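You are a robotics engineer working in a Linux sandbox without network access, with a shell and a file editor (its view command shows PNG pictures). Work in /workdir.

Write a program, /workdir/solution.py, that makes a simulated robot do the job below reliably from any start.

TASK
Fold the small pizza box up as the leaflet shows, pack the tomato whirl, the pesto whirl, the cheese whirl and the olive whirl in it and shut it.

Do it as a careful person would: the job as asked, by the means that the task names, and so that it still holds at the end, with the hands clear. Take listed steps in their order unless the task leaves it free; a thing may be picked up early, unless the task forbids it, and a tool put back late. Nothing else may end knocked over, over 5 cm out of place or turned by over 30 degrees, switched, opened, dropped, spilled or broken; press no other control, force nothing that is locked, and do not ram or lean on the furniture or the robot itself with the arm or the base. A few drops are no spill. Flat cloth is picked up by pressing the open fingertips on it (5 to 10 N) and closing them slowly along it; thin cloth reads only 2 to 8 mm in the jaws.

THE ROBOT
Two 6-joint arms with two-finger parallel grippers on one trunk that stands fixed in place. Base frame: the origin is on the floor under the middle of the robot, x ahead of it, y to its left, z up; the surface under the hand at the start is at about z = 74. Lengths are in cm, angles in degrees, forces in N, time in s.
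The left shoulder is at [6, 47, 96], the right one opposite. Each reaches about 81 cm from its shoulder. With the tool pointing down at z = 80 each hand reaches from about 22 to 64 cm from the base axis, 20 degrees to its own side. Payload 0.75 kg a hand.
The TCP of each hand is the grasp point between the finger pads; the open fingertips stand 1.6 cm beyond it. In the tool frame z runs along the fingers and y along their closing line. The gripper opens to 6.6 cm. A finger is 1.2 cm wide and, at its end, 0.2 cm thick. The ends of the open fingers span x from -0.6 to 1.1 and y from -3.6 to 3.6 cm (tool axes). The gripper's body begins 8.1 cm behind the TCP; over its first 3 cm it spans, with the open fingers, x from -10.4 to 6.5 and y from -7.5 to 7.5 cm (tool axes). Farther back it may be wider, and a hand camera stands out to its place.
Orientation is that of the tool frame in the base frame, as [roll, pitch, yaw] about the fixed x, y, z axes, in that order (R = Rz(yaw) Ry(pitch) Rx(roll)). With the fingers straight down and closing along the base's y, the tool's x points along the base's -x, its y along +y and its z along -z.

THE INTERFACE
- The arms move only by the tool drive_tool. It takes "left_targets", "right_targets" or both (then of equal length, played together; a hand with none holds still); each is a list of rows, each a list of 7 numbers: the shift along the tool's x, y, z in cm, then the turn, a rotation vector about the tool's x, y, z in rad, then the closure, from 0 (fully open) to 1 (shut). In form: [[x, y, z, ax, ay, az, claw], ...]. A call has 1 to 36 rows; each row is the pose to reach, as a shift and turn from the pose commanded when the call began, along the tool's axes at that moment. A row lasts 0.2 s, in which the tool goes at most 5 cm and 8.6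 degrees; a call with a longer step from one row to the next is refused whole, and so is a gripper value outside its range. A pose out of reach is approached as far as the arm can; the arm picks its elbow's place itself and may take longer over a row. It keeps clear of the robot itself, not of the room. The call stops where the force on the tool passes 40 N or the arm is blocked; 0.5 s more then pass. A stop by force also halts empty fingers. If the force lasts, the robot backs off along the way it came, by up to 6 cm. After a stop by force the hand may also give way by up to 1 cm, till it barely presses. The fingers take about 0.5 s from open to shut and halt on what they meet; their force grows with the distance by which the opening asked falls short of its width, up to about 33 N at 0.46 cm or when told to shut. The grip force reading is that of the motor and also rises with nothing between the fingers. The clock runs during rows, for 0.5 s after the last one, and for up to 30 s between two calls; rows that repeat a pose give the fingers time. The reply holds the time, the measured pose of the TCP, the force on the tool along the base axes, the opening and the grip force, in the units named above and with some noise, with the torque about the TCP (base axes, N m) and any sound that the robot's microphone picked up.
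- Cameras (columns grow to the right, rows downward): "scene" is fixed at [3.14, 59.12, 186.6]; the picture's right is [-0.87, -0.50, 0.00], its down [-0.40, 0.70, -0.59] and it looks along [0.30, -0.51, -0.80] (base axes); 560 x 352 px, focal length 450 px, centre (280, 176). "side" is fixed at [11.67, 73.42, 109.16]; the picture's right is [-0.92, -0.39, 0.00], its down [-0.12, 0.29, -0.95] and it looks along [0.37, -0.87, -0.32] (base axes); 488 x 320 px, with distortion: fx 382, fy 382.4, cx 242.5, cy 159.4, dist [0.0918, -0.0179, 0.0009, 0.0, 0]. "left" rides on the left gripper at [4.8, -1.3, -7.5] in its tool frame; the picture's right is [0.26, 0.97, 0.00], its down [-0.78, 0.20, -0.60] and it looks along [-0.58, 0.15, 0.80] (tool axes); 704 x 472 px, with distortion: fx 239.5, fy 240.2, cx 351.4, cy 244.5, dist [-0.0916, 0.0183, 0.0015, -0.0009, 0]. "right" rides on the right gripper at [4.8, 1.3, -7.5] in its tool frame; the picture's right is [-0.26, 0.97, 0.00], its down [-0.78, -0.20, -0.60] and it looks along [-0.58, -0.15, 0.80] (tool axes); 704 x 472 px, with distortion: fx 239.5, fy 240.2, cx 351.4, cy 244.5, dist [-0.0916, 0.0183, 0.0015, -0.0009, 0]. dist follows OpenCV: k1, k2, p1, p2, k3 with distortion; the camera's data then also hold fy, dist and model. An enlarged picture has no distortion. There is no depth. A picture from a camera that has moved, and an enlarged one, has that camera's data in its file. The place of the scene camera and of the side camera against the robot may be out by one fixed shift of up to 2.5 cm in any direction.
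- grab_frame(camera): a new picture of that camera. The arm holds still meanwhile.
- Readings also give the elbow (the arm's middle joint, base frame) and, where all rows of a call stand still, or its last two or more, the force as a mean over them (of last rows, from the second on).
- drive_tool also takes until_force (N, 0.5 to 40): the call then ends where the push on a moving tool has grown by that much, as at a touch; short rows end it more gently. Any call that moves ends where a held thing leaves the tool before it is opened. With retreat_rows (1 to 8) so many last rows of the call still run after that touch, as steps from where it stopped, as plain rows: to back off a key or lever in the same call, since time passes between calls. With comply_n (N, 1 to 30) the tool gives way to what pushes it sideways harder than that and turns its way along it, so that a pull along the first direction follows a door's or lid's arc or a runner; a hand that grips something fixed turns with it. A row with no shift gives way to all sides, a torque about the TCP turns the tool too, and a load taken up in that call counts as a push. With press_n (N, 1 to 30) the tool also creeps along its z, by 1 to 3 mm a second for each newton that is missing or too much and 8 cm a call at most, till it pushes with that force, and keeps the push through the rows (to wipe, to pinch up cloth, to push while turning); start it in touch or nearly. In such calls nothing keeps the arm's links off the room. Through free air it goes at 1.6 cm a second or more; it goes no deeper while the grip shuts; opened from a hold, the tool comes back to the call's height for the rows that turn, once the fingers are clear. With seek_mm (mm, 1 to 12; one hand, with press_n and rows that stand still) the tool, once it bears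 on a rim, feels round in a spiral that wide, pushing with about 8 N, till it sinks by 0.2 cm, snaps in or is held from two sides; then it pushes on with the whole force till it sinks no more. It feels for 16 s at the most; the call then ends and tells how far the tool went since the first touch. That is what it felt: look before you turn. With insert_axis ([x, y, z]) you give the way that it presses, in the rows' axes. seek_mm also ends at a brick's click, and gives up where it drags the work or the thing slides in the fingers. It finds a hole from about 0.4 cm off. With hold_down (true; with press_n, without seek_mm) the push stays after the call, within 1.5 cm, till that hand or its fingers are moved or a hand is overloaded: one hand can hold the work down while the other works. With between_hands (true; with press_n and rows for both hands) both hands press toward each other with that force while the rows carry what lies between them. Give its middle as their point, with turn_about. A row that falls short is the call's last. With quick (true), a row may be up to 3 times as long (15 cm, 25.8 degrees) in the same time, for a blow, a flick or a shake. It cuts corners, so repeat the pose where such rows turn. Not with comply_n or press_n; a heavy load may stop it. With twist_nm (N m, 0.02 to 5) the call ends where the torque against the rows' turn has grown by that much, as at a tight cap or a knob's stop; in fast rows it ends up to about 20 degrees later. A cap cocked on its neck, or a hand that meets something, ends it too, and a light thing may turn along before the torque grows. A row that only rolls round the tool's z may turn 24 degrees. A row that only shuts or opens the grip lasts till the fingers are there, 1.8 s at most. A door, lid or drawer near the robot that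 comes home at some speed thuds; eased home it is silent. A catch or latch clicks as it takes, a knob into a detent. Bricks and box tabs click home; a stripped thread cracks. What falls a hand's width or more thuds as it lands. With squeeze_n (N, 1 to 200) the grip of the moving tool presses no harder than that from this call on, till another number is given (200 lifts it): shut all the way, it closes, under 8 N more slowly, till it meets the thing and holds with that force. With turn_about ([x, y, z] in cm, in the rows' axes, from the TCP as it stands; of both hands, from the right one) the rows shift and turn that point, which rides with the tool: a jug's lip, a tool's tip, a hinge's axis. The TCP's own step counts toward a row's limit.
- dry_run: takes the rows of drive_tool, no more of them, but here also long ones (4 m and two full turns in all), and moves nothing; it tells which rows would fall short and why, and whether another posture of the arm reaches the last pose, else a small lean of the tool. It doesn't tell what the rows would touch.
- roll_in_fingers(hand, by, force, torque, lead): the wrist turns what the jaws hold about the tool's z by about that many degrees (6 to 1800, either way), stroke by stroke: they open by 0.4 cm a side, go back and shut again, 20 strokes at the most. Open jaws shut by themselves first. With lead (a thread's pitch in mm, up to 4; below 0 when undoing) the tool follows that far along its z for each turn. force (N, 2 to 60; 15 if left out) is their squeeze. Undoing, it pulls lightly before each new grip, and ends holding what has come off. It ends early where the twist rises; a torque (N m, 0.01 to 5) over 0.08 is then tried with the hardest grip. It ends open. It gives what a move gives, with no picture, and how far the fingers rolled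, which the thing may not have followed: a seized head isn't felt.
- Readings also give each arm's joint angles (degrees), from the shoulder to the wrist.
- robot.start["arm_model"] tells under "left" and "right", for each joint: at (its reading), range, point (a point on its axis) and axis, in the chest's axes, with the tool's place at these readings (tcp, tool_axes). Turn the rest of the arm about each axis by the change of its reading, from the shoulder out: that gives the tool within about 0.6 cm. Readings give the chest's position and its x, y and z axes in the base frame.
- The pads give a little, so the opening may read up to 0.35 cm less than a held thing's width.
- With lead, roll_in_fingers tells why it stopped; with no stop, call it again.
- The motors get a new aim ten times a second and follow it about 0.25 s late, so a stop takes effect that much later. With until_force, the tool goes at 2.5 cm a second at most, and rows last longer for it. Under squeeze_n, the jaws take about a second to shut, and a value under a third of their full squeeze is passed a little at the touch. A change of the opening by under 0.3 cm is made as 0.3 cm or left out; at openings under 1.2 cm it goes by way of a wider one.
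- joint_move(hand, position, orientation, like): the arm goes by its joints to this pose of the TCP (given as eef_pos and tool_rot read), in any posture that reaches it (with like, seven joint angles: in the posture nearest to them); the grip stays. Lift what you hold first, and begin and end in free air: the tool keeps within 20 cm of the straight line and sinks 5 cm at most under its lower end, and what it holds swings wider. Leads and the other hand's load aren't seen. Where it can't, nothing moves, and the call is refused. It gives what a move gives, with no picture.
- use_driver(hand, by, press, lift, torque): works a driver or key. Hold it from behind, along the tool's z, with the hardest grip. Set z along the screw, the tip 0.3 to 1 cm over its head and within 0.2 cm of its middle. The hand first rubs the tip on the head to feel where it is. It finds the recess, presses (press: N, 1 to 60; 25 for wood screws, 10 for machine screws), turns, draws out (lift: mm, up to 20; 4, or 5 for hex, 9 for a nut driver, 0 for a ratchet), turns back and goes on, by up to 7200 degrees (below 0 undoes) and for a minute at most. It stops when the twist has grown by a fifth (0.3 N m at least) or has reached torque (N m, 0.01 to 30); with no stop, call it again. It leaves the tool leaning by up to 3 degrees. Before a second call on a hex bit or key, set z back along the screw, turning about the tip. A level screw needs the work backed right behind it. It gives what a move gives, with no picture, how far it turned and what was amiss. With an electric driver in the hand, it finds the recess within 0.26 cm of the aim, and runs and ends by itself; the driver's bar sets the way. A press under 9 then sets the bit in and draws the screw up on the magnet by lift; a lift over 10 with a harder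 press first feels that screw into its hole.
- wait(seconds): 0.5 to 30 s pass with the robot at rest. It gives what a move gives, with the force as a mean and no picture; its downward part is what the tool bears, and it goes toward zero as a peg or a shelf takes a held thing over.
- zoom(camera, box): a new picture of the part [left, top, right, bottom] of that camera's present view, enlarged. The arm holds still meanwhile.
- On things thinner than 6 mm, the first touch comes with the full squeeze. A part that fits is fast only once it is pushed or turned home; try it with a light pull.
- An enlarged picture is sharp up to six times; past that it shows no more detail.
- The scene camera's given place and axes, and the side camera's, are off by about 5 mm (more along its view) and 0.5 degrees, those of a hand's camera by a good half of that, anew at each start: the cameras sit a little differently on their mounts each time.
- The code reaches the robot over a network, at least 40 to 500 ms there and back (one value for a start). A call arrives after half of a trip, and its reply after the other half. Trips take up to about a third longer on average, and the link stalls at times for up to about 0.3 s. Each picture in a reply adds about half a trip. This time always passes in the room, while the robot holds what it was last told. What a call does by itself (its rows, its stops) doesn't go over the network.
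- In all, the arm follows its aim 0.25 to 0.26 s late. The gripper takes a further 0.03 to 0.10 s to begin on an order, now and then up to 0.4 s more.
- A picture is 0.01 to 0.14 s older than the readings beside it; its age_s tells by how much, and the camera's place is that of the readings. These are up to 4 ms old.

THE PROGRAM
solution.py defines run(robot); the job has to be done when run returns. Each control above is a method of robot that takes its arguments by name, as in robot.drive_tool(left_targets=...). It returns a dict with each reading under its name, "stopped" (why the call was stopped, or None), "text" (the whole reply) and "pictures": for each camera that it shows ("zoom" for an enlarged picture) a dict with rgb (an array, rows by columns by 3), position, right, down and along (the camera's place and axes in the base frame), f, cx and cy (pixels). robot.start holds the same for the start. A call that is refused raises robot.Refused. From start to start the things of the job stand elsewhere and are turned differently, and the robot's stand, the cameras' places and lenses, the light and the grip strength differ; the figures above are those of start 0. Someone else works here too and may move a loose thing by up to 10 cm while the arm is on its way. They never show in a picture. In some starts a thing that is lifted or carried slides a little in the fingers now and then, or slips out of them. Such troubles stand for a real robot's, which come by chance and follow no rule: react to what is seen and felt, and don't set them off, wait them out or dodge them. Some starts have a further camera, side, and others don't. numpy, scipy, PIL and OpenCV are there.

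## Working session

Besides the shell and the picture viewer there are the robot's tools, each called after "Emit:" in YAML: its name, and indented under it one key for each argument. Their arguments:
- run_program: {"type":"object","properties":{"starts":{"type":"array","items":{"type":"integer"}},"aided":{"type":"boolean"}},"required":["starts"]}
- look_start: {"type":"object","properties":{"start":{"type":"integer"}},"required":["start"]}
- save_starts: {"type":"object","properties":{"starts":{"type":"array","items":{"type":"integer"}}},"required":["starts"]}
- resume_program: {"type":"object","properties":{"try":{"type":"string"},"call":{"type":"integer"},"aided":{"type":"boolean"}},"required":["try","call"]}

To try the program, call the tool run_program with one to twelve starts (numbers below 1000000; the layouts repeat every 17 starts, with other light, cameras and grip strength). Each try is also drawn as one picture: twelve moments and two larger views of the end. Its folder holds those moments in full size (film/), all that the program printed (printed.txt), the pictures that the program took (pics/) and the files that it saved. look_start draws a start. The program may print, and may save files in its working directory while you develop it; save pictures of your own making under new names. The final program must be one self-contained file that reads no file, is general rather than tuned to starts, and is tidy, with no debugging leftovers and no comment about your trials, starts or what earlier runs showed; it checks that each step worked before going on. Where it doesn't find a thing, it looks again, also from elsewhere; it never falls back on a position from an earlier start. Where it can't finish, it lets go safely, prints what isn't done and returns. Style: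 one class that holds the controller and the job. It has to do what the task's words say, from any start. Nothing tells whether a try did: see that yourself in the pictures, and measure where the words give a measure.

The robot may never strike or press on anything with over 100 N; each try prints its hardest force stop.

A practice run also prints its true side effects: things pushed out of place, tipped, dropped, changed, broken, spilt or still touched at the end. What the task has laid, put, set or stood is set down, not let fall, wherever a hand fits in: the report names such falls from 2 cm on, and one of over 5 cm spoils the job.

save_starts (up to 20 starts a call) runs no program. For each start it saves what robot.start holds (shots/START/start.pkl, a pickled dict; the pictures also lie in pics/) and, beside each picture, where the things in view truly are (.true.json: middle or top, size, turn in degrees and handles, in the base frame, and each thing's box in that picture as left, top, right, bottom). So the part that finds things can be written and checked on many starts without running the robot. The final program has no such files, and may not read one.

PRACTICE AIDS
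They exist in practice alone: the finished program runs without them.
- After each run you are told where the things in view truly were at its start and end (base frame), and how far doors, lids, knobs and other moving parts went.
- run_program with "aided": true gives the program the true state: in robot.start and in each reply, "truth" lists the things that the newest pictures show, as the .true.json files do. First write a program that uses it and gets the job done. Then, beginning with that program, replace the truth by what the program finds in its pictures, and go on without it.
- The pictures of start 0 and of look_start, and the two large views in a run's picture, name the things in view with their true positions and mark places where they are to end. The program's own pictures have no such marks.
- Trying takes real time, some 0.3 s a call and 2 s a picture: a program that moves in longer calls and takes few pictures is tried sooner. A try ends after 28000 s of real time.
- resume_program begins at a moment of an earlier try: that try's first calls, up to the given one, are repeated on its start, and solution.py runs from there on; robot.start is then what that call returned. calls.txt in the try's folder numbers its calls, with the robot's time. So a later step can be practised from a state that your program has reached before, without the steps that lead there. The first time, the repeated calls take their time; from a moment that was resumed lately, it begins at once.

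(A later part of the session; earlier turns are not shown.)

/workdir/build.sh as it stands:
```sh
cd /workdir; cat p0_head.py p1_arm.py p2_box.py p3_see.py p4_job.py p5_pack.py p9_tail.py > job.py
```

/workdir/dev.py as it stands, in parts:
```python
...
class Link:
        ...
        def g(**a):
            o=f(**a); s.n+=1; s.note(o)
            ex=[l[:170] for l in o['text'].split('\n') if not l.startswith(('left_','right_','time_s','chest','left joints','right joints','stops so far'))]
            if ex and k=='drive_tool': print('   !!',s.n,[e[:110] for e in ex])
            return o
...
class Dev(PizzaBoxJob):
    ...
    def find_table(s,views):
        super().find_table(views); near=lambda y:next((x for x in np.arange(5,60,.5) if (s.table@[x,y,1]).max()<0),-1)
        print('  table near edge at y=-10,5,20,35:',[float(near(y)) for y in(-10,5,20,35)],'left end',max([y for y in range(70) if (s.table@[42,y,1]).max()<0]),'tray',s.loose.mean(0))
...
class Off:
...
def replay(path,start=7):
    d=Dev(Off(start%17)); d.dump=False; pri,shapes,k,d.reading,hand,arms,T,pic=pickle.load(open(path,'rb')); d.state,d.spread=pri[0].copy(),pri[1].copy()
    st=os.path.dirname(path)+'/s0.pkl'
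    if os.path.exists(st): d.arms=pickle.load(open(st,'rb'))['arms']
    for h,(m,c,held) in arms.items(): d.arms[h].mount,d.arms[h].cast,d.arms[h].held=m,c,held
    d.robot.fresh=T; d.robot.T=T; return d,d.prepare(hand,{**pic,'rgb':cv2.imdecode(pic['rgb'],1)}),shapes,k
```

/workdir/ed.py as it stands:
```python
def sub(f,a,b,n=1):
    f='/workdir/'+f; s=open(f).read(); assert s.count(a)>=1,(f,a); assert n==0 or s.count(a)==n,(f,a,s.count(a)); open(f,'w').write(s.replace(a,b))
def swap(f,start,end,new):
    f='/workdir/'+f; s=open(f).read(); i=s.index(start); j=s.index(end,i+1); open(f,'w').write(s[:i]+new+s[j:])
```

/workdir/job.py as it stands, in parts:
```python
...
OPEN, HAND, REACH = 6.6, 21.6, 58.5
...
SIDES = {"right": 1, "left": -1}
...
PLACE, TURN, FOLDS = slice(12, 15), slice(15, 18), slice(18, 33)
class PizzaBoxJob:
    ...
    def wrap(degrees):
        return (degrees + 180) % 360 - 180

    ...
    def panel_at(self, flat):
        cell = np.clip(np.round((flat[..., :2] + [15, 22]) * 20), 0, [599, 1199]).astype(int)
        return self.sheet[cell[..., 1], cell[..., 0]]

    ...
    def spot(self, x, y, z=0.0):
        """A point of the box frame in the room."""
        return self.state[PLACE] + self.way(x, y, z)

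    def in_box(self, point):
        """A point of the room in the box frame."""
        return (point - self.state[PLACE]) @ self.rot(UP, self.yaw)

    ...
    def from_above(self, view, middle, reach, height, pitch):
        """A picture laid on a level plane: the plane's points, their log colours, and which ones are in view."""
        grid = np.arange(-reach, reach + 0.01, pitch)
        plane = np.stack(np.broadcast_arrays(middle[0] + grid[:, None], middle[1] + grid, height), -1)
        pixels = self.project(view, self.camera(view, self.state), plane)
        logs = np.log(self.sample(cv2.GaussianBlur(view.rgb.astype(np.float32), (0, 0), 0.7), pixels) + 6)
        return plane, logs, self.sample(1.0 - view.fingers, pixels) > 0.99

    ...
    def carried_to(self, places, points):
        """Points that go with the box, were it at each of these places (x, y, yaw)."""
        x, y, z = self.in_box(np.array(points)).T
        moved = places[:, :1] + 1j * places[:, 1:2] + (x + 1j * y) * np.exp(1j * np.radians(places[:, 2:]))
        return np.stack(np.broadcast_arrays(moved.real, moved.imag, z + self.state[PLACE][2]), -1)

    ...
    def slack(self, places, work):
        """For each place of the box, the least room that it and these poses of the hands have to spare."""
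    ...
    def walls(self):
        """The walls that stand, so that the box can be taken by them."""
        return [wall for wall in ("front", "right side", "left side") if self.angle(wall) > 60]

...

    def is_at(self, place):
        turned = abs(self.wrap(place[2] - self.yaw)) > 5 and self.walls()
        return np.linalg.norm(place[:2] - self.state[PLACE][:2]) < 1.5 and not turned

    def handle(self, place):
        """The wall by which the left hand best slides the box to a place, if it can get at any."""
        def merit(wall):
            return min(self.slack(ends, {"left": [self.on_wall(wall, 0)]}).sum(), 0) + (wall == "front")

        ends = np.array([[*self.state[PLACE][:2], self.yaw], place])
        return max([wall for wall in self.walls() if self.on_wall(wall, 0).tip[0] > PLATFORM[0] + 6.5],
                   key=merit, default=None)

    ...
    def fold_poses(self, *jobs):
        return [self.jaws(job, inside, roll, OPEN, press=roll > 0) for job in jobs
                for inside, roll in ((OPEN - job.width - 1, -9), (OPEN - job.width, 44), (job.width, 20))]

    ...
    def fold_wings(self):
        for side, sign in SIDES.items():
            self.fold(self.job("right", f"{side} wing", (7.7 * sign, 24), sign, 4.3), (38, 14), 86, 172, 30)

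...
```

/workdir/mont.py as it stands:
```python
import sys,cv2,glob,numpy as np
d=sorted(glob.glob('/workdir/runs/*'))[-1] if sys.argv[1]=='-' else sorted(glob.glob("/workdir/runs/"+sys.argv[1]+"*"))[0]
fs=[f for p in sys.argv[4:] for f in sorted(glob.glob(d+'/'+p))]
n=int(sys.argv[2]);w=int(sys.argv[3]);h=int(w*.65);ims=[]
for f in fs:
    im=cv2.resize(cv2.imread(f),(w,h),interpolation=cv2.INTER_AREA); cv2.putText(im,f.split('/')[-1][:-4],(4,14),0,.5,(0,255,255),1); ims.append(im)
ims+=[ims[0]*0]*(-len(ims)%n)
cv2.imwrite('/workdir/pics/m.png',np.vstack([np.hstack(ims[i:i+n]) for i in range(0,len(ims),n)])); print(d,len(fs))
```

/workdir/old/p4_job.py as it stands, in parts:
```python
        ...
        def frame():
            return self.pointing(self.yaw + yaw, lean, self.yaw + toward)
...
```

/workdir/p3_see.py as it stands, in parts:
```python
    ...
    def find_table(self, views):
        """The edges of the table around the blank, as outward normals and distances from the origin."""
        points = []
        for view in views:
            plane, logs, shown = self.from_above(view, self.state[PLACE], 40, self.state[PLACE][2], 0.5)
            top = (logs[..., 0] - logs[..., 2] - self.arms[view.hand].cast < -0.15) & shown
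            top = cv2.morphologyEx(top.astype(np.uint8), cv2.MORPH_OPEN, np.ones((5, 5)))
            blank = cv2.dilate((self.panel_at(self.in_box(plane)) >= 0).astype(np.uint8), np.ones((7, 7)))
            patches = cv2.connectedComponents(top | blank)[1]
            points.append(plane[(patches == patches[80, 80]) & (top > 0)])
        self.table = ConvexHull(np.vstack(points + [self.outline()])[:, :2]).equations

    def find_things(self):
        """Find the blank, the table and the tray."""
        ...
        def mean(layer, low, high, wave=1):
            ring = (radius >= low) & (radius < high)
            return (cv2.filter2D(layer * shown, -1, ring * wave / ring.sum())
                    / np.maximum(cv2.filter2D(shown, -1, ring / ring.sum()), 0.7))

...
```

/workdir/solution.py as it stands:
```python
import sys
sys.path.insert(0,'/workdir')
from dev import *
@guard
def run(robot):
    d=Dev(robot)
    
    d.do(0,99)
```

```bash
cd /workdir && awk '/== 6/{f=1} /== 7/{print; f=0} f' runs/100_start151/log.txt | cut -c1-200 | head -130
```

```text
== 6 square the back ears: ok t=694 | rs=89 rfe=90 rbe=98 fr=89 to=90 in=90 ls=89 lfe=90 lbe=98 @=37.0,24.9,178
SAVED s6 at call 340
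  340 bring [ 37.3  22.7 178.3] -> [ 42.  17. 174.]
 342 look l ok 20/90 [-2, 20] box 37.6,24.4,178 e(0.6,-0.5,0) lbe=98/98
 344 look l ok 26/68  box 37.6,24.4,178 e(0.6,-0.5,0) 
   347 pull l at 0.1,-8.3,2.5 e 0.1,-0.0,-0.0 w3.5/3.5 g0 F5,-2,4 | 
   348 pull l at 0.2,-8.3,2.3 e 0.2,-0.1,-0.2 w0.9/0.0 g21 F-1,2,5 | @=37.0,24.6,178
   349 pull l at 0.0,-8.3,2.4 e 0.0,-0.0,-0.1 w0.9/0.0 g21 F-12,7,3 | @=41.5,17.1,174
   350 pull l at -0.1,-8.1,12.2 e -0.1,0.2,0.2 w6.6/6.6 g0 F-2,1,-7 | to=88
 352 look l ok 26/64  box 41.9,16.6,174 e(0.4,-0.5,-0) 
 355 look r ok 60/141  box 41.8,16.8,174 e(0.3,-0.3,-0) 
   358 feel_table r at 9.6,24.5,-0.2 e 0.2,0.5,-0.7 w6.6/6.6 g0 F-2,-6,11 | 
     lift 0.0
   361 prise r at 8.3,24.2,0.2 e 0.1,0.2,-0.0 w6.6/6.6 g0 F-7,-9,24 | @=41.6,17.2,174
   362 prise r at 8.1,24.2,1.2 e 0.0,0.2,0.1 w6.3/5.2 g10 F-7,-8,21 | rw=26
   363 prise r at 7.9,24.1,1.7 e 0.1,0.1,0.2 w6.1/5.2 g7 F-12,-12,20 | rw=40
   364 prise r at 7.8,24.1,2.0 e 0.2,0.1,0.1 w5.6/5.2 g5 F-14,-12,21 | rw=52
   365 prise r at 7.5,24.1,2.3 e 0.3,0.1,0.1 w5.2/5.1 g5 F-17,-12,22 | rw=62
   366 let_go r at 8.4,24.3,6.9 e 0.1,0.3,-0.1 w6.6/6.6 g0 F6,7,-6 | rw=30 @=41.9,17.3,175
 368 look r ok 68/149  box 42.4,17.0,176 e(0.5,-0.3,1) rw=28/30
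   372 prise r at 8.2,23.9,0.4 e -0.0,-0.1,0.1 w6.6/6.6 g0 F2,5,25 | @=42.0,17.5,175
   373 prise r at 8.1,23.9,0.4 e -0.1,-0.1,0.1 w6.4/4.6 g9 F2,2,23 | @=42.0,17.5,176
   374 prise r at 7.8,23.9,1.2 e -0.1,-0.1,0.1 w5.7/5.5 g6 F-5,-5,19 | rw=57
   375 prise r at 7.2,23.9,1.7 e -0.0,-0.1,0.1 w4.6/4.6 g1 F-12,-10,20 | rw=84
   376 prise r at 6.4,23.9,1.8 e 0.0,-0.1,0.1 w3.2/3.4 g0 F1,5,19 | rw=111
   377 let_go r at 8.5,24.2,6.7 e 0.2,0.2,-0.3 w6.6/6.6 g0 F8,12,-5 | rw=56 @=42.1,17.5,176
 379 look r ok 67/144  box 42.5,17.2,176 e(0.4,-0.3,-0) rw=55/56
   382 bend r at 7.6,24.1,0.4 e 0.1,0.1,0.1 w6.5/6.6 g0 F-2,-2,22 | 
   383 bend r at 7.1,24.0,0.6 e 0.2,0.0,0.1 w5.5/5.4 g0 F-12,-13,20 | rw=64
   384 bend r at 6.6,24.0,1.3 e 0.1,0.0,0.2 w4.6/4.8 g0 F-14,-14,22 | rw=90
   385 bend r at 5.9,24.0,1.5 e 0.2,-0.0,0.3 w3.5/3.6 g0 F-15,-12,24 | rw=111
   386 bend r at 5.5,24.0,1.2 e 0.2,-0.0,0.3 w2.6/2.6 g0 F-20,-16,28 | rw=133
   387 let_go r at 7.5,24.2,6.7 e 0.0,0.2,-0.3 w6.6/6.6 g0 F3,3,-7 | rw=68 @=42.5,17.5,176
 389 look r ok 67/147  box 42.7,17.2,176 e(0.2,-0.3,-0) rw=67/68
   392 bend r at 6.7,24.0,0.4 e 0.1,-0.0,0.1 w6.6/6.6 g0 F6,6,24 | 
   393 bend r at 6.2,23.9,1.3 e 0.1,-0.1,0.2 w5.6/5.6 g0 F-13,-12,21 | rw=85 @=42.4,17.5,176
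   394 bend r at 5.3,23.8,1.6 e 0.1,-0.2,0.3 w4.0/4.1 g0 F-18,-16,26 | rw=116
   395 bend r at 4.6,23.9,1.3 e 0.1,-0.1,0.3 w2.7/2.8 g0 F-18,-14,27 | rw=145
   396 bend r at 3.9,23.9,0.9 e 0.1,-0.1,0.3 w0.9/0.9 g0 F-20,-15,27 | rw=172
   397 let_go r at 6.8,24.2,6.6 e 0.1,0.2,-0.4 w6.6/6.6 g0 F2,2,-6 | rw=90 @=42.8,17.5,176
 399 look r ok 63/146  box 43.1,17.3,176 e(0.3,-0.2,-0) rw=87/90
  400 bring [ 43.1  17.3 175.8] -> [ 34.  16. 180.]
 402 look l ok 20/62 [20, -6] box 43.0,17.3,176 e(0.2,-0.2,-0) 
   405 pull l at 0.1,-8.3,2.4 e 0.1,-0.1,-0.1 w3.5/3.5 g0 F3,-1,6 | 
   406 pull l at 0.2,-8.4,2.2 e 0.2,-0.1,-0.3 w0.9/0.0 g9 F4,-3,6 | in=92 @=42.7,17.2,176
   407 pull l at 0.0,-8.4,2.6 e 0.0,-0.1,0.1 w0.9/0.0 g9 F10,-7,-6 | @=33.9,16.2,179 tilt1
   408 pull l at 0.1,-8.3,12.2 e 0.1,-0.0,0.2 w6.6/6.6 g0 F-2,1,-8 | @=33.9,16.2,179
 410 look l ok 29/68  box 34.0,15.9,180 e(0.1,-0.3,1) 
 413 look r ok 41/94  box 34.1,15.9,180 e(0.2,-0.3,1) 
   416 feel_table r at -9.4,24.1,0.6 e -0.1,0.1,0.1 w6.5/6.6 g0 F-12,-9,18 | 
     lift 0.13
   420 prise r at -8.6,24.0,0.2 e -0.4,0.0,-0.1 w6.5/6.6 g0 F10,12,25 | 
   421 prise r at -8.1,24.1,1.0 e 0.0,0.1,-0.2 w5.3/5.2 g0 F10,11,8 | 
   422 prise r at -7.8,24.0,1.3 e 0.2,0.0,-0.1 w4.6/4.7 g0 F6,10,8 | @=34.0,16.2,179
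   423 let_go r at -9.1,24.0,7.2 e -0.2,0.0,0.0 w6.6/6.6 g0 F-4,-3,-7 | @=33.9,16.3,179
 425 look r ok 44/97  box 34.2,15.9,180 e(0.3,-0.4,1) lw=-0/0
 427 look r ok 57/129  box 34.3,15.9,180 e(0.4,-0.4,1) lw=-0/0
   431 feel_table r at -9.5,24.1,0.7 e -0.1,0.1,0.2 w6.5/6.6 g0 F1,0,18 | 
     lift 0.21
   435 prise r at -8.4,23.9,0.4 e -0.2,-0.1,-0.1 w6.6/6.6 g0 F14,15,11 | 
   436 prise r at -8.1,24.1,1.0 e 0.1,0.1,-0.2 w5.2/5.2 g0 F11,12,6 | @=34.0,16.2,179
   437 prise r at -7.8,24.1,1.4 e 0.2,0.1,-0.2 w4.5/4.6 g0 F9,11,7 | 
   438 let_go r at -8.9,24.0,7.6 e -0.0,-0.0,0.4 w6.6/6.6 g0 F-2,-2,-8 | @=33.9,16.2,179
 440 look r ok 47/102  box 34.3,15.9,179 e(0.4,-0.3,0) lw=-0/1
 442 look r ok 59/130  box 34.3,15.9,179 e(0.4,-0.3,0) lw=0/1
   446 feel_table r at -9.3,24.0,0.7 e 0.1,-0.0,0.2 w6.5/6.6 g0 F-8,-7,18 | 
     lift 0.18
   448 prise r at -8.4,24.1,0.3 e -0.2,0.1,-0.0 w6.5/6.6 g0 F11,10,23 | 
   449 prise r at -7.8,24.2,1.0 e 0.3,0.2,-0.2 w5.2/5.2 g0 F6,9,9 | 
   450 prise r at -7.6,24.2,1.4 e 0.4,0.2,-0.1 w4.6/4.6 g0 F6,8,11 | 
   451 let_go r at -8.8,24.0,7.1 e 0.1,-0.0,-0.0 w6.6/6.6 g0 F-2,-2,-8 | @=33.9,16.3,179
 453 look r ok 47/100  box 34.3,16.0,179 e(0.4,-0.3,0) lw=-0/1
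 455 look r ok 58/125  box 34.3,16.0,179 e(0.4,-0.3,0) lw=1/1
   460 feel_table r at -9.3,24.0,0.7 e 0.1,-0.0,0.2 w6.5/6.6 g0 F5,4,18 | 
     lift 0.16
   463 prise r at -8.4,24.1,0.3 e -0.3,0.1,-0.1 w6.6/6.6 g0 F12,13,12 | 
   464 prise r at -8.3,24.2,1.1 e -0.2,0.2,-0.1 w5.9/5.2 g7 F14,14,4 | lw=25 @=33.9,16.2,178
   465 prise r at -8.2,24.4,1.5 e -0.3,0.4,-0.1 w5.3/5.2 g4 F13,12,6 | lw=34 @=33.8,16.2,178
   466 prise r at -7.7,24.3,1.9 e -0.1,0.3,-0.1 w5.1/5.1 g0 F11,13,6 | lw=14 @=33.7,16.2,178
   467 let_go r at -8.5,24.1,7.4 e 0.0,0.1,0.2 w6.6/6.6 g0 F-1,-2,-7 | @=33.5,16.2,178
 469 look r ok 46/100  box 34.0,15.9,178 e(0.5,-0.3,0) lw=17/14
 471 look r ok 59/129  box 34.0,16.0,178 e(0.5,-0.2,0) lw=11/14
   476 feel_table r at -9.1,24.0,0.8 e 0.2,-0.0,0.2 w6.4/6.6 g0 F-18,-18,22 | 
     lift 0.22
   480 prise r at -8.4,24.1,0.3 e -0.3,0.1,-0.1 w6.5/6.6 g0 F7,9,22 | 
   481 prise r at -8.3,24.2,1.0 e -0.3,0.2,-0.2 w5.4/5.2 g5 F14,14,5 | lw=39 @=33.5,16.2,177
   482 prise r at -8.0,24.3,1.4 e -0.2,0.3,-0.1 w4.9/4.7 g4 F12,12,6 | lw=49 @=33.4,16.1,177
   483 prise r at -7.8,24.3,1.7 e -0.2,0.3,-0.2 w4.6/4.6 g0 F11,11,6 | lw=60 @=33.3,16.1,177
   484 let_go r at -8.7,23.9,7.4 e 0.1,-0.1,0.2 w6.6/6.6 g0 F2,3,-6 | lw=28 @=32.9,16.1,177
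 486 look r ok 50/111  box 33.3,15.8,177 e(0.4,-0.3,0) lw=27/28
   490 prise r at -8.1,24.1,0.4 e 0.1,0.1,-0.1 w6.6/6.6 g0 F-6,-7,20 | 
   491 prise r at -8.1,24.1,0.4 e 0.2,0.1,-0.1 w6.2/4.6 g6 F-2,-3,23 | 
   492 prise r at -7.8,24.1,1.1 e 0.1,0.1,-0.1 w5.5/5.4 g4 F9,11,10 | lw=53
   493 prise r at -7.3,24.2,1.7 e 0.0,0.2,-0.2 w4.7/4.6 g2 F7,6,7 | lw=74 @=32.9,16.0,176
   494 prise r at -6.7,24.2,1.9 e -0.1,0.2,-0.1 w3.6/3.7 g0 F4,7,20 | lw=100 @=32.8,16.0,176
   495 let_go r at -8.5,24.2,7.1 e -0.1,0.2,-0.1 w6.6/6.6 g0 F-2,-3,-7 | lw=50 @=32.6,16.0,177
 497 look r ok 42/101  box 33.0,15.7,177 e(0.4,-0.3,0) lw=50/50
   500 prise r at -7.2,24.2,0.4 e -0.1,0.2,-0.1 w6.6/6.6 g0 F8,8,23 | @=32.6,16.0,177 tilt1
   501 prise r at -6.4,24.2,0.3 e 0.8,0.2,-0.2 w4.8/4.6 g6 F-8,-4,26 | lw=68 @=32.6,16.0,177
   502 prise r at -6.1,24.1,0.7 e 0.9,0.1,-0.2 w4.1/4.0 g3 F3,10,10 | lw=86 @=32.7,16.0,177 tilt2
   503 prise r at -5.8,24.1,1.1 e 0.8,0.1,-0.1 w3.6/3.4 g6 F4,10,11 | ba=-2 li=-3 lw=102 @=32.7,16.0,176 tilt5
   504 prise r at -5.6,24.3,1.1 e 0.4,0.3,-0.1 w2.4/2.4 g0 F3,1,8 | lw=108 @=32.6,15.9,175 tilt3
   505 let_go r at -8.0,24.1,7.1 e 0.1,0.1,-0.1 w6.6/6.6 g0 F-3,-2,-7 | ba=0 li=0 lw=60 @=32.3,16.0,175
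 507 look r ok 43/109  box 32.8,15.7,176 e(0.5,-0.3,1) lw=59/60
   511 bend r at -7.3,24.2,0.3 e -0.1,0.2,-0.2 w6.6/6.6 g0 F5,8,15 | ba=-2 li=-2 @=32.2,15.9,175 tilt7
   512 bend r at -6.7,24.4,0.9 e -0.2,0.4,-0.3 w5.4/5.4 g0 F12,13,2 | lw=65 @=32.2,15.9,175 tilt6
   513 bend r at -5.0,25.2,-0.1 e 0.6,1.2,-1.6 w4.0/4.0 g0 F-0,0,11 | ba=-7 lw=72 @=27.4,12.8,170 tilt37
   514 bend r at -4.5,25.4,-0.5 e 0.5,1.4,-1.7 w2.7/2.5 g6 F-1,-6,14 | lbe=107 li=-5 lw=86 @=27.6,12.8,169 tilt36
   515 bend r at -3.7,25.8,-1.7 e 0.6,1.8,-2.5 w1.0/0.8 g2 F4,1,6 | lbe=122 li=-8 lw=88 @=27.7,12.3,162 tilt38
   !! 516 ['stopped in row 4 (right hand): the force on the tool passed its limit at 40 N (the readings are from after the']
   516 let_go r STOP at -2.6,25.6,-1.7 e 0.0,0.0,0.0 w6.4/6.6 g0 F4,7,-0 | ba=-3 lbe=99 li=-5 lw=60 @=30.0,13.3,158 tilt27
   !! 517 ['stopped in row 5 (right hand): the force on the tool passed its limit at 40 N (the readings are from after the']
   517 let_go r STOP at -2.2,25.5,-1.7 e 0.0,0.0,0.0 w6.5/6.6 g0 F-2,-0,1 | @=28.8,13.4,161 tilt26
   !! 518 ['stopped in row 5 (right hand): the force on the tool passed its limit at 40 N (the readings are from after the']
   518 let_go r STOP at -2.3,25.5,-1.6 e 0.0,0.0,0.0 w6.5/6.6 g0 F-3,-2,2 | @=28.5,13.3,162 tilt26
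Trying to fold the wings: the right hand is caught.
   519 back_off r at -1.2,25.0,8.2 e -0.1,-0.1,-0.0 w6.5/6.6 g0 F0,-3,-8 | @=28.9,14.2,166 tilt4
 522 look l ok 21/117 [21, -11] box 28.9,13.3,168 e(-0.0,-0.9,2) rw=103 lw=67
  522 bring [ 28.9  13.3 168.2] -> [ 42.  17. 174.]
 524 look l FAIL 7/81 [7, -27] box 28.9,13.5,168 e(-0.0,-0.7,2) 
Trying to fold the wings: the box isn't where it was expected.
 527 look l ok 26/114 [26, -22] box 28.8,13.1,167 e(-0.1,-1.1,1) rw=110 lw=61
  527 bring [ 28.8  13.1 167.3] -> [ 42.  17. 174.]
 529 look l FAIL 10/81 [10, -21] box 28.7,13.5,167 e(-0.2,-0.7,1) rw=111
Trying to fold the wings: the box isn't where it was expected.
 532 look l ok 27/113 [27, -13] box 28.7,12.8,167 e(-0.2,-1.4,1) rw=110 lw=60
  532 bring [ 28.7  12.8 167.3] -> [ 42.  17. 174.]
 534 look l FAIL 9/82 [9, -23] box 28.7,13.4,167 e(-0.2,-0.8,1) rw=110
Trying to fold the wings: the box isn't where it was expected.
 537 look l ok 24/112 [24, -10] box 28.7,12.7,167 e(-0.2,-1.5,1) rw=112 lw=61
```

```bash
cd /workdir && python3 mont.py 100_start151 2 700 v524.jpg v529.jpg v534.jpg v52[0-3].jpg 2>&1 | tail -2; grep -n " 61[0-9] \| 60[0-9] " runs/100_start118/log.txt | cut -c1-200
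```

```text
/workdir/runs/100_start151 4
405: 600 look r ok 25/47  box 36.6,12.5,175 e(0.2,0.3,0) 
406:   603 feel_table r at 0.1,31.9,0.5 e 0.1,0.2,0.0 w6.6/6.6 g0 F2,0,22 | 
408:   605 prise r at 0.0,30.7,0.2 e 0.0,0.2,-0.1 w6.5/6.6 g0 F-6,-7,25 | @=36.5,12.6,175
409:   606 prise r at -0.0,30.7,1.0 e -0.0,0.2,-0.0 w6.0/5.2 g11 F-8,-12,20 | fl=25
410:   607 prise r at -0.0,30.6,1.4 e -0.0,0.4,-0.1 w5.5/5.2 g7 F-6,-14,20 | fl=37
411:   608 prise r at -0.0,30.3,1.7 e -0.0,0.4,-0.1 w5.4/5.1 g3 F-9,-16,20 | fl=48
412:   !! 609 ['stopped in row 5 (right hand): the held thing left the tool; the commanded pose is now the measured one']
413:   609 prise r STOP at 0.1,30.3,1.9 e 0.0,0.0,0.0 w4.7/4.9 g0 F-2,-1,7 | fl=22 @=36.6,13.8,175
414:   610 let_go r at 0.1,30.8,6.7 e 0.1,-0.1,-0.3 w6.6/6.6 g0 F9,10,-6 | @=36.8,14.8,175
415: 612 look r FAIL 6/54 [6, -6] box 36.0,14.1,176 e(-0.8,-0.7,1) fl=47/22
417: 615 look l ok 44/127 [44, -15] box 36.7,14.4,176 e(-0.1,-0.4,1) fl=10/22
418: 618 look r ok 21/57  box 36.7,14.7,176 e(-0.1,-0.1,1) fl=25/22
```

View /workdir/pics/m.png

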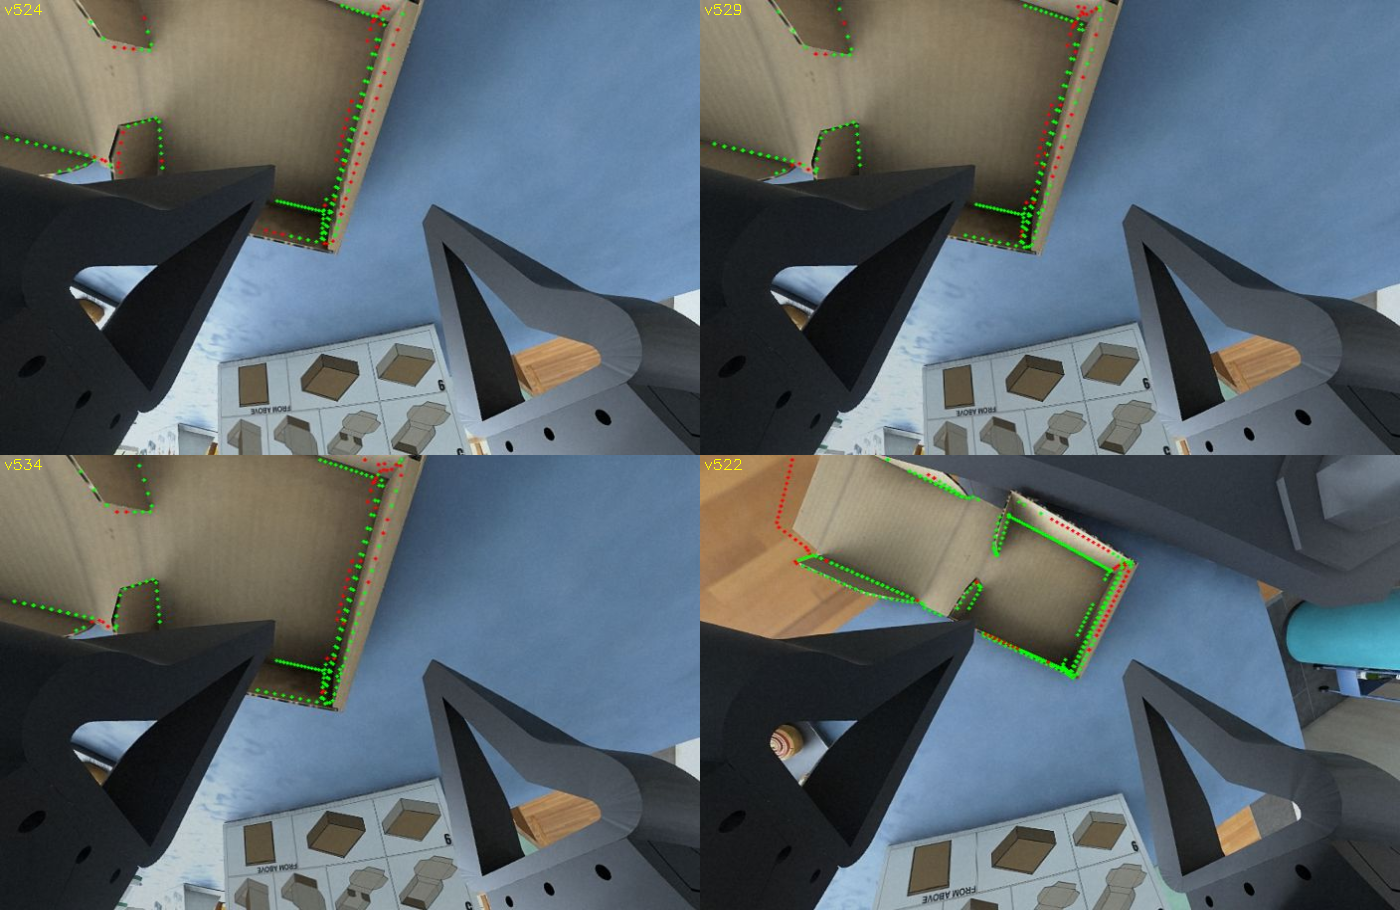

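```bash
cd /workdir && grep -H "table near" runs/100_start*/log.txt runs/097_start1{00,17,34}/log.txt | cut -c1-200; grep -c "tilt" runs/100_start*/log.txt | tr '\n' ' '; grep -H -o "tilt[0-9]*" runs/100_start*/log.txt runs/097_start*/log.txt runs/091_start*/log.txt | awk -F'tilt' '$2>3' | sort | uniq -c | head -30
```

```text
runs/100_start100/log.txt:  table near edge at y=-10,5,20,35: [-1.0, 20.5, 10.0, 13.5] left end 58 tray [ 61.22 -18.91  76.59]
runs/100_start118/log.txt:  table near edge at y=-10,5,20,35: [18.5, 18.5, 18.5, 19.0] left end 47 tray [ 38.14 -42.54  76.58]
runs/100_start119/log.txt:  table near edge at y=-10,5,20,35: [18.0, 17.0, 16.5, 18.5] left end 42 tray [ 51.31 -34.33  76.6 ]
runs/100_start120/log.txt:  table near edge at y=-10,5,20,35: [28.5, 28.5, 29.0, 29.0] left end 53 tray [ 50.31 -34.6   76.59]
runs/100_start121/log.txt:  table near edge at y=-10,5,20,35: [30.5, 30.0, 29.5, 29.5] left end 53 tray [ 45.82 -37.43  76.59]
runs/100_start122/log.txt:  table near edge at y=-10,5,20,35: [23.5, 22.5, 22.0, 23.5] left end 47 tray [ 48.04 -33.86  76.59]
runs/100_start123/log.txt:  table near edge at y=-10,5,20,35: [26.0, 25.5, 25.5, 25.5] left end 42 tray [ 37.23 -41.99  76.63]
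runs/100_start124/log.txt:  table near edge at y=-10,5,20,35: [23.0, 23.0, 23.0, 23.5] left end 42 tray [ 39.84 -40.45  76.57]
runs/100_start125/log.txt:  table near edge at y=-10,5,20,35: [17.5, 17.5, 18.5, 19.0] left end 42 tray [ 33.17 -34.68  76.59]
runs/100_start126/log.txt:  table near edge at y=-10,5,20,35: [24.0, 24.0, 24.0, 24.5] left end 42 tray [ 40.66 -41.08  76.59]
runs/100_start127/log.txt:  table near edge at y=-10,5,20,35: [19.5, 19.5, 19.5, 20.5] left end 41 tray [ 36.85 -43.41  76.61]
runs/100_start151/log.txt:  table near edge at y=-10,5,20,35: [35.0, 13.0, 7.0, 5.0] left end 58 tray [ 61.45 -18.77  76.59]
runs/097_start100/log.txt:  table near edge at y=-10,5,20,35: [-1.0, 20.5, 10.0, 13.5] left end 58 tray [ 61.2  -18.92  76.59]
runs/097_start117/log.txt:  table near edge at y=-10,5,20,35: [35.5, 20.0, 10.0, 10.0] left end 58 tray [ 61.57 -18.71  76.58]
runs/097_start134/log.txt:  table near edge at y=-10,5,20,35: [35.5, 20.0, 10.0, 10.5] left end 58 tray [ 61.39 -18.72  76.59]
runs/100_start100/log.txt:13 runs/100_start118/log.txt:6 runs/100_start119/log.txt:6 runs/100_start120/log.txt:8 runs/100_start121/log.txt:9 runs/100_start122/log.txt:9 runs/100_start123/log.txt:9 runs/100_start124/log.txt:11 runs/100_start125/log.txt:6 runs/100_start126/log.txt:2 runs/100_start127/log.txt:6 runs/100_start151/log.txt:23       1 runs/097_start100/log.txt:tilt11
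      1 runs/097_start100/log.txt:tilt14
      2 runs/100_start151/log.txt:tilt26
      1 runs/100_start151/log.txt:tilt27
      1 runs/100_start151/log.txt:tilt36
      1 runs/100_start151/log.txt:tilt37
      1 runs/100_start151/log.txt:tilt38
      1 runs/100_start151/log.txt:tilt4
      1 runs/100_start151/log.txt:tilt5
      1 runs/100_start151/log.txt:tilt6
      1 runs/100_start151/log.txt:tilt7
```

```bash
cd /workdir && cat > t9.py <<'E'
import sys,glob
from dev import *
ims=[]
for r in sys.argv[1:]:
    d0='runs/'+r.replace('/','_start'); S=pickle.load(open(d0+'/s0.pkl','rb'))
    fs=[f for f in sorted(glob.glob(d0+'/v*.pk')) if int(f[-6:-3])<=S['calls']]
    views=[]
    for f in (fs[0],fs[-1]):
        d,v,_,_=replay(f); views.append(v)
    d.state=S['state']; d.arms=S['arms']; d.loose=S['loose']
    d.find_table(views)
    row=[]
    for v in views:
        plane,logs,shown=d.from_above(v,d.state[PLACE],40,d.state[PLACE][2],0.25)
        im=np.clip(np.exp(logs)-6,0,255).astype(np.uint8)
        inside=((plane[...,:2]@d.table[:,:2].T+d.table[:,2]).max(-1)<0).astype(np.uint8)
        im[cv2.morphologyEx(inside,cv2.MORPH_GRADIENT,np.ones((2,2)))>0]=(255,0,0)
        row.append(np.ascontiguousarray(im[::-1,::-1]))
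    im=np.hstack(row); cv2.putText(im,r,(4,14),0,.5,(255,255,0),1); ims.append(im)
while len(ims)%2: ims.append(ims[0]*0)
cv2.imwrite('pics/m.png',np.vstack([np.hstack(ims[i:i+2]) for i in range(0,len(ims),2)])[:,:,::-1])
E
python3 t9.py 100/151 100/100 097/117 097/134 100/121 100/120
```

```text
  table near edge at y=-10,5,20,35: [35.0, 13.0, 7.0, 5.0] left end 58 tray [ 61.45 -18.77  76.59]
  table near edge at y=-10,5,20,35: [-1.0, 20.5, 10.0, 13.5] left end 58 tray [ 61.22 -18.91  76.59]
  table near edge at y=-10,5,20,35: [35.5, 20.0, 10.0, 10.0] left end 58 tray [ 61.57 -18.71  76.58]
  table near edge at y=-10,5,20,35: [35.5, 20.0, 10.0, 10.5] left end 58 tray [ 61.39 -18.72  76.59]
  table near edge at y=-10,5,20,35: [30.5, 30.0, 29.5, 29.5] left end 53 tray [ 45.82 -37.43  76.59]
  table near edge at y=-10,5,20,35: [28.5, 28.5, 29.0, 29.0] left end 53 tray [ 50.31 -34.6   76.59]
```

View /workdir/pics/m.png

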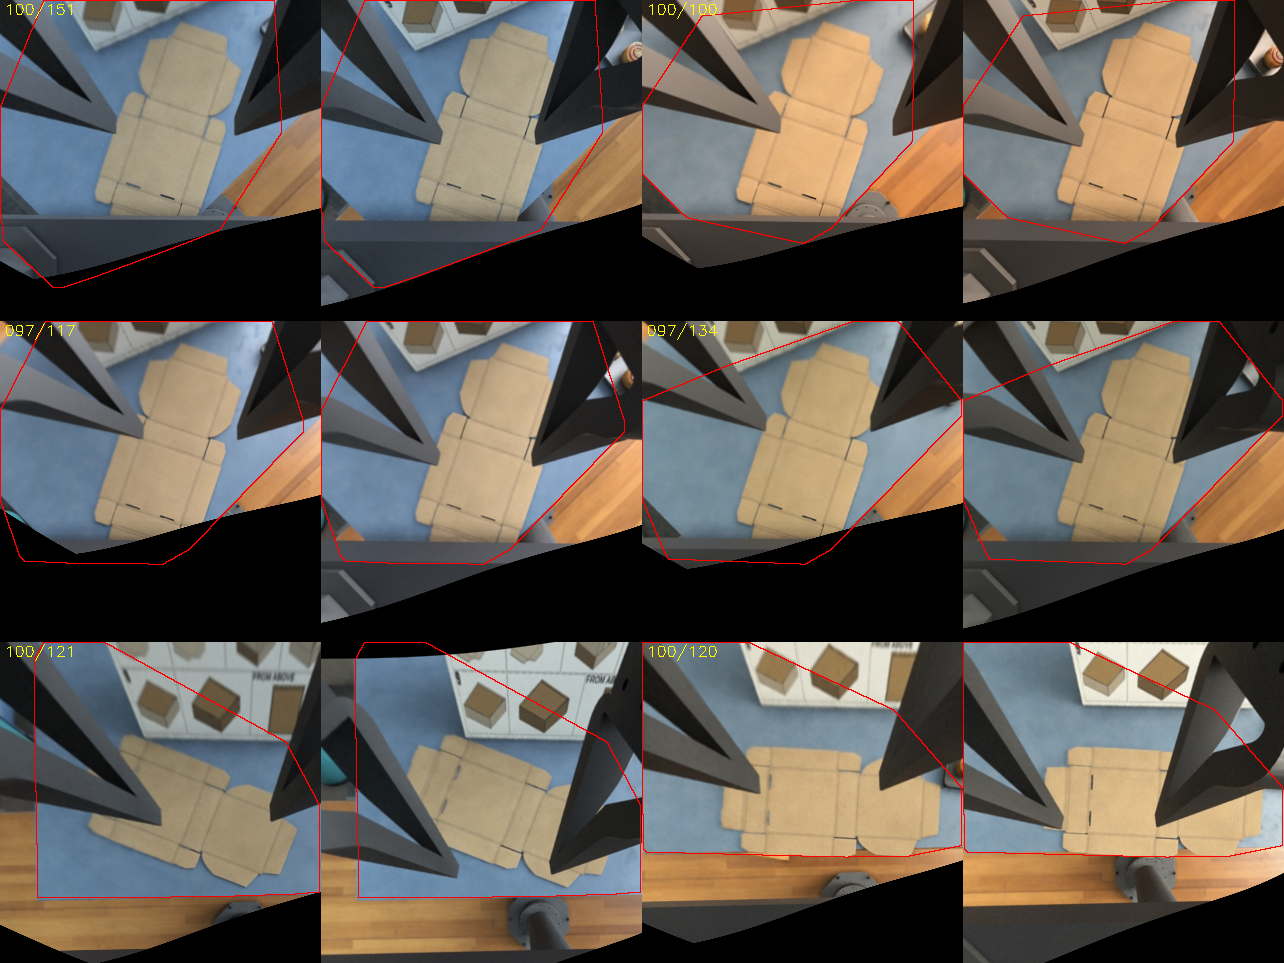

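```bash
cd /workdir && python3 - <<'E'
from ed import *
sub('p3_see.py','''            top = (logs[..., 0] - logs[..., 2] - self.arms[view.hand].cast < -0.15) & shown
            top = cv2.morphologyEx(top.astype(np.uint8), cv2.MORPH_OPEN, np.ones((5, 5)))
            blank = cv2.dilate((self.panel_at(self.in_box(plane)) >= 0).astype(np.uint8), np.ones((7, 7)))
''','''            blank = cv2.dilate((self.panel_at(self.in_box(plane)) >= 0).astype(np.uint8), np.ones((7, 7)))
            top, light = (logs[..., 0] - logs[..., 2] - self.arms[view.hand].cast < -0.15) & shown, logs.mean(2)
            beside = light[top & (cv2.dilate(blank, np.ones((13, 13))) > blank)]
            top &= light > (np.median(beside) - 0.35 if beside.size else 0)
            top = cv2.morphologyEx(top.astype(np.uint8), cv2.MORPH_OPEN, np.ones((5, 5)))
''')
E
sh build.sh; python3 t9.py 100/151 100/100 097/117 097/134 100/121 100/120 100/118 100/119 100/122 100/125
cat > t10.py <<'E'
import sys,glob
from dev import *
for r in sys.argv[1:]:
    d0='runs/'+r.replace('/','_start'); d=Dev(Off(15),'/workdir/'+d0+'/s6.pkl')
    S=pickle.load(open(d0+'/s0.pkl','rb'))
    fs=[f for f in sorted(glob.glob(d0+'/v*.pk')) if int(f[-6:-3])<=S['calls']]
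    views=[replay(f)[1] for f in (fs[0],fs[-1])]
    st=d.state; d.state=S['state']; PizzaBoxJob.find_table(d,views); d.state=st
    for side,sign in SIDES.items():
        job=d.job("right", f"{side} wing", (7.7 * sign, 24), sign, 4.3); work={'right':d.fold_poses(job)}
        grid = np.stack(np.meshgrid(np.arange(28, 49), np.arange(0, 27), np.arange(156, 235, 6)), -1).reshape(-1, 3)
        sl=d.slack(grid,work); sc=np.minimum(sl,2)-0.1*np.linalg.norm(grid[:,:2]-(38,14),axis=1)-0.06*np.abs(d.wrap(grid[:,2]-180))
        for i in np.argsort(-sc)[:3]:
            p=grid[i:i+1].astype(float); goals=work['right']
            b=d.carried_to(p,[g.tip+g.finger*g.frame[:,1] for g in goals if g.push.any()])[...,:2]@d.table[:,:2].T+d.table[:,2]
            w=np.linalg.norm(d.carried_to(p,[g.tip-HAND*g.frame[:,2] for g in goals])-d.arms['right'].points[1],axis=2)
            print(r,side,grid[i],round(sl[i],1),round(sc[i],1),'inside',-b.max().round(1),'reach',w.max().round(1))
E
python3 t10.py 100/151 100/100 097/117 100/120 100/121
```

```text
  table near edge at y=-10,5,20,35: [36.0, 19.5, 10.0, 13.5] left end 58 tray [ 61.45 -18.77  76.59]
  table near edge at y=-10,5,20,35: [-1.0, 20.5, 10.0, 13.5] left end 58 tray [ 61.22 -18.91  76.59]
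  table near edge at y=-10,5,20,35: [35.5, 20.0, 10.0, 13.5] left end 58 tray [ 61.57 -18.71  76.58]
  table near edge at y=-10,5,20,35: [35.5, 20.0, 10.0, 13.5] left end 58 tray [ 61.39 -18.72  76.59]
  table near edge at y=-10,5,20,35: [30.5, 30.0, 29.5, 29.5] left end 53 tray [ 45.82 -37.43  76.59]
  table near edge at y=-10,5,20,35: [28.5, 28.5, 29.0, 29.0] left end 53 tray [ 50.31 -34.6   76.59]
  table near edge at y=-10,5,20,35: [19.0, 19.0, 19.0, 19.0] left end 42 tray [ 38.14 -42.54  76.58]
  table near edge at y=-10,5,20,35: [18.0, 17.0, 16.5, 18.5] left end 42 tray [ 51.31 -34.33  76.6 ]
  table near edge at y=-10,5,20,35: [23.5, 22.5, 22.0, 23.5] left end 47 tray [ 48.04 -33.86  76.59]
  table near edge at y=-10,5,20,35: [17.5, 17.5, 18.5, 19.0] left end 42 tray [ 33.17 -34.68  76.59]
100/151 right [ 44  18 168] 1.7 0.3 inside 2.9 reach 56.8
100/151 right [ 39  18 180] 0.6 0.2 inside 1.6 reach 57.6
100/151 right [ 40  17 180] 0.6 0.2 inside 1.6 reach 57.6
100/151 left [ 35  15 180] 1.6 1.3 inside 2.6 reach 56.7
100/151 left [ 37  16 174] 1.9 1.3 inside 2.9 reach 56.1
100/151 left [ 34  16 180] 1.7 1.3 inside 2.7 reach 56.6
100/100 right [ 46  18 162] 1.9 -0.0 inside 2.9 reach 56.3
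100/100 right [ 41  19 174] 0.9 -0.1 inside 1.9 reach 57.4
100/100 right [ 42  18 174] 0.8 -0.1 inside 1.8 reach 57.4
100/100 left [ 35  19 174] 1.8 0.8 inside 3.1 reach 56.7
100/100 left [ 38  19 168] 2.1 0.8 inside 3.1 reach 56.3
100/100 left [ 37  20 168] 2.2 0.7 inside 3.5 reach 56.3
097/117 right [ 40  17 180] 0.7 0.3 inside 1.7 reach 57.6
097/117 right [ 41  16 180] 0.7 0.3 inside 1.7 reach 57.6
097/117 right [ 39  18 180] 0.7 0.3 inside 1.7 reach 57.6
097/117 left [ 38  15 174] 2.1 1.5 inside 3.1 reach 56.2
097/117 left [ 39  14 174] 2.0 1.5 inside 3.1 reach 56.3
097/117 left [ 36  14 180] 1.7 1.5 inside 2.9 reach 56.8
100/120 right [ 40  14 180] 2.6 1.8 inside 6.3 reach 55.5
100/120 right [ 40  15 180] 2.3 1.8 inside 6.3 reach 56.2
100/120 right [ 40  13 180] 2.0 1.8 inside 6.3 reach 54.9
100/120 left [ 38  14 174] 2.2 1.6 inside 10.6 reach 55.5
100/120 left [ 38  15 174] 2.1 1.5 inside 10.6 reach 56.2
100/120 left [ 39  14 174] 2.2 1.5 inside 11.6 reach 56.3
100/121 right [ 40  14 180] 2.6 1.8 inside 4.5 reach 55.5
100/121 right [ 40  13 180] 2.6 1.8 inside 4.5 reach 54.9
100/121 right [ 40  15 180] 2.3 1.8 inside 4.6 reach 56.2
100/121 left [ 39  14 174] 1.9 1.4 inside 6.9 reach 56.3
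100/121 left [ 40  13 174] 2.0 1.4 inside 5.9 reach 56.5
100/121 left [ 39  13 174] 1.9 1.4 inside 5.9 reach 55.7
```

View /workdir/pics/m.png

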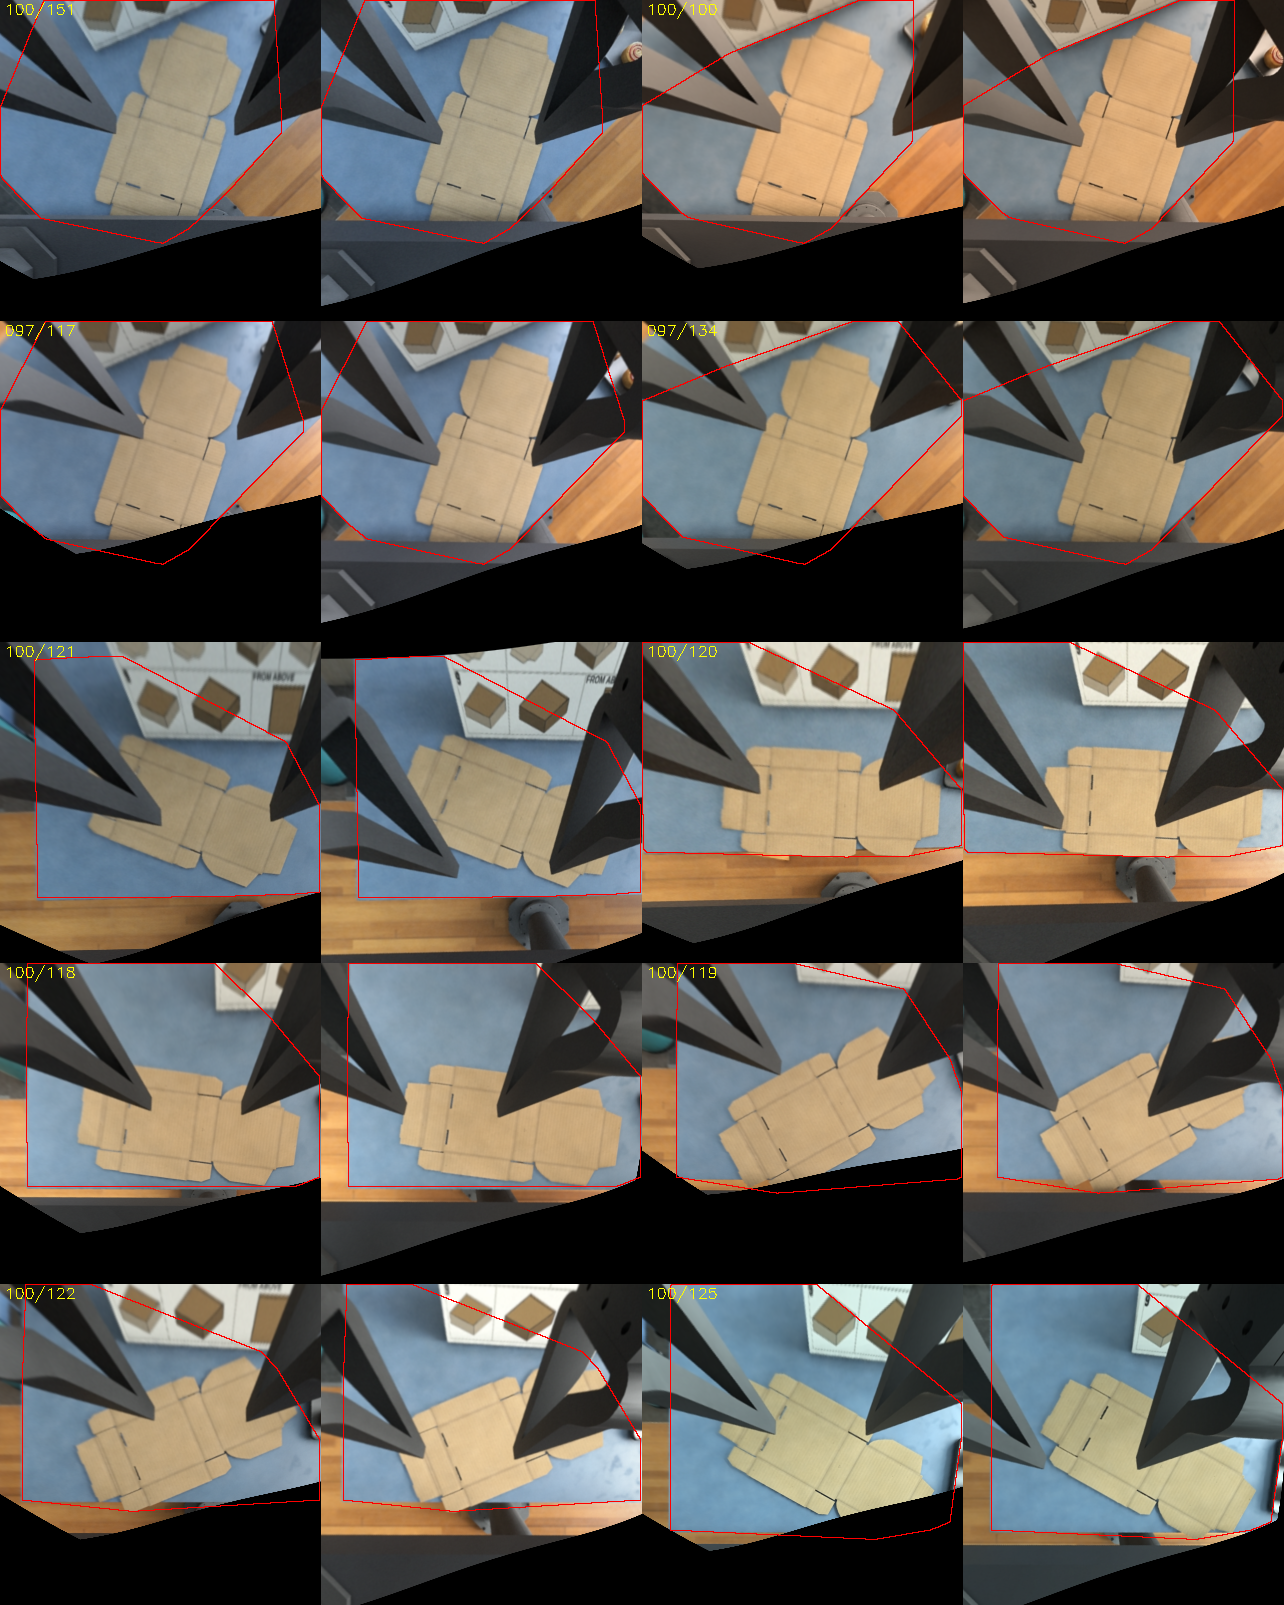

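```bash
cd /workdir && python3 - <<'E'
from ed import *
swap('p4_job.py','    def is_at(self, place):','    def handle(self, place):','''    def is_at(self, place):
        """Whether the base lies as it would at a place, and the lid too if the box can be turned."""
        points = np.array([self.spot(0, 0), self.spot(0, 22)])
        base, lid = np.linalg.norm(self.carried_to(place[None], points)[0] - points, axis=1)
        return base < 1.5 and (lid < 2.2 or not self.walls())

''')
E
sh build.sh; cp job.py solution.py; python3 - <<'E'
import sys; sys.path.insert(0,'/workdir')
from dev import *
d=Dev(Off(15),'100_start151/s6.pkl')
print(d.state[12:18], d.walls())
for p in ([37.3,22.7,178],[37.3,22.7,183],[37.3,22.7,185],[39,22.7,178]): print(d.is_at(np.array(p)))
E
grep -n "open(\|pickle\|truth\|^import\|^from\|^class" solution.py; awk 'length>120' solution.py | wc -l
```

```text
[ 37.27  22.74  74.07  -0.05  -0.06 178.31] ['front', 'right side', 'left side']
True
True
False
False
6:import re
7:from contextlib import suppress
8:from functools import partial
9:from types import SimpleNamespace
11:import cv2
12:import numpy as np
13:from scipy.spatial import ConvexHull
14:from scipy.spatial.transform import Rotation
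82:class PizzaBoxJob:
0
```

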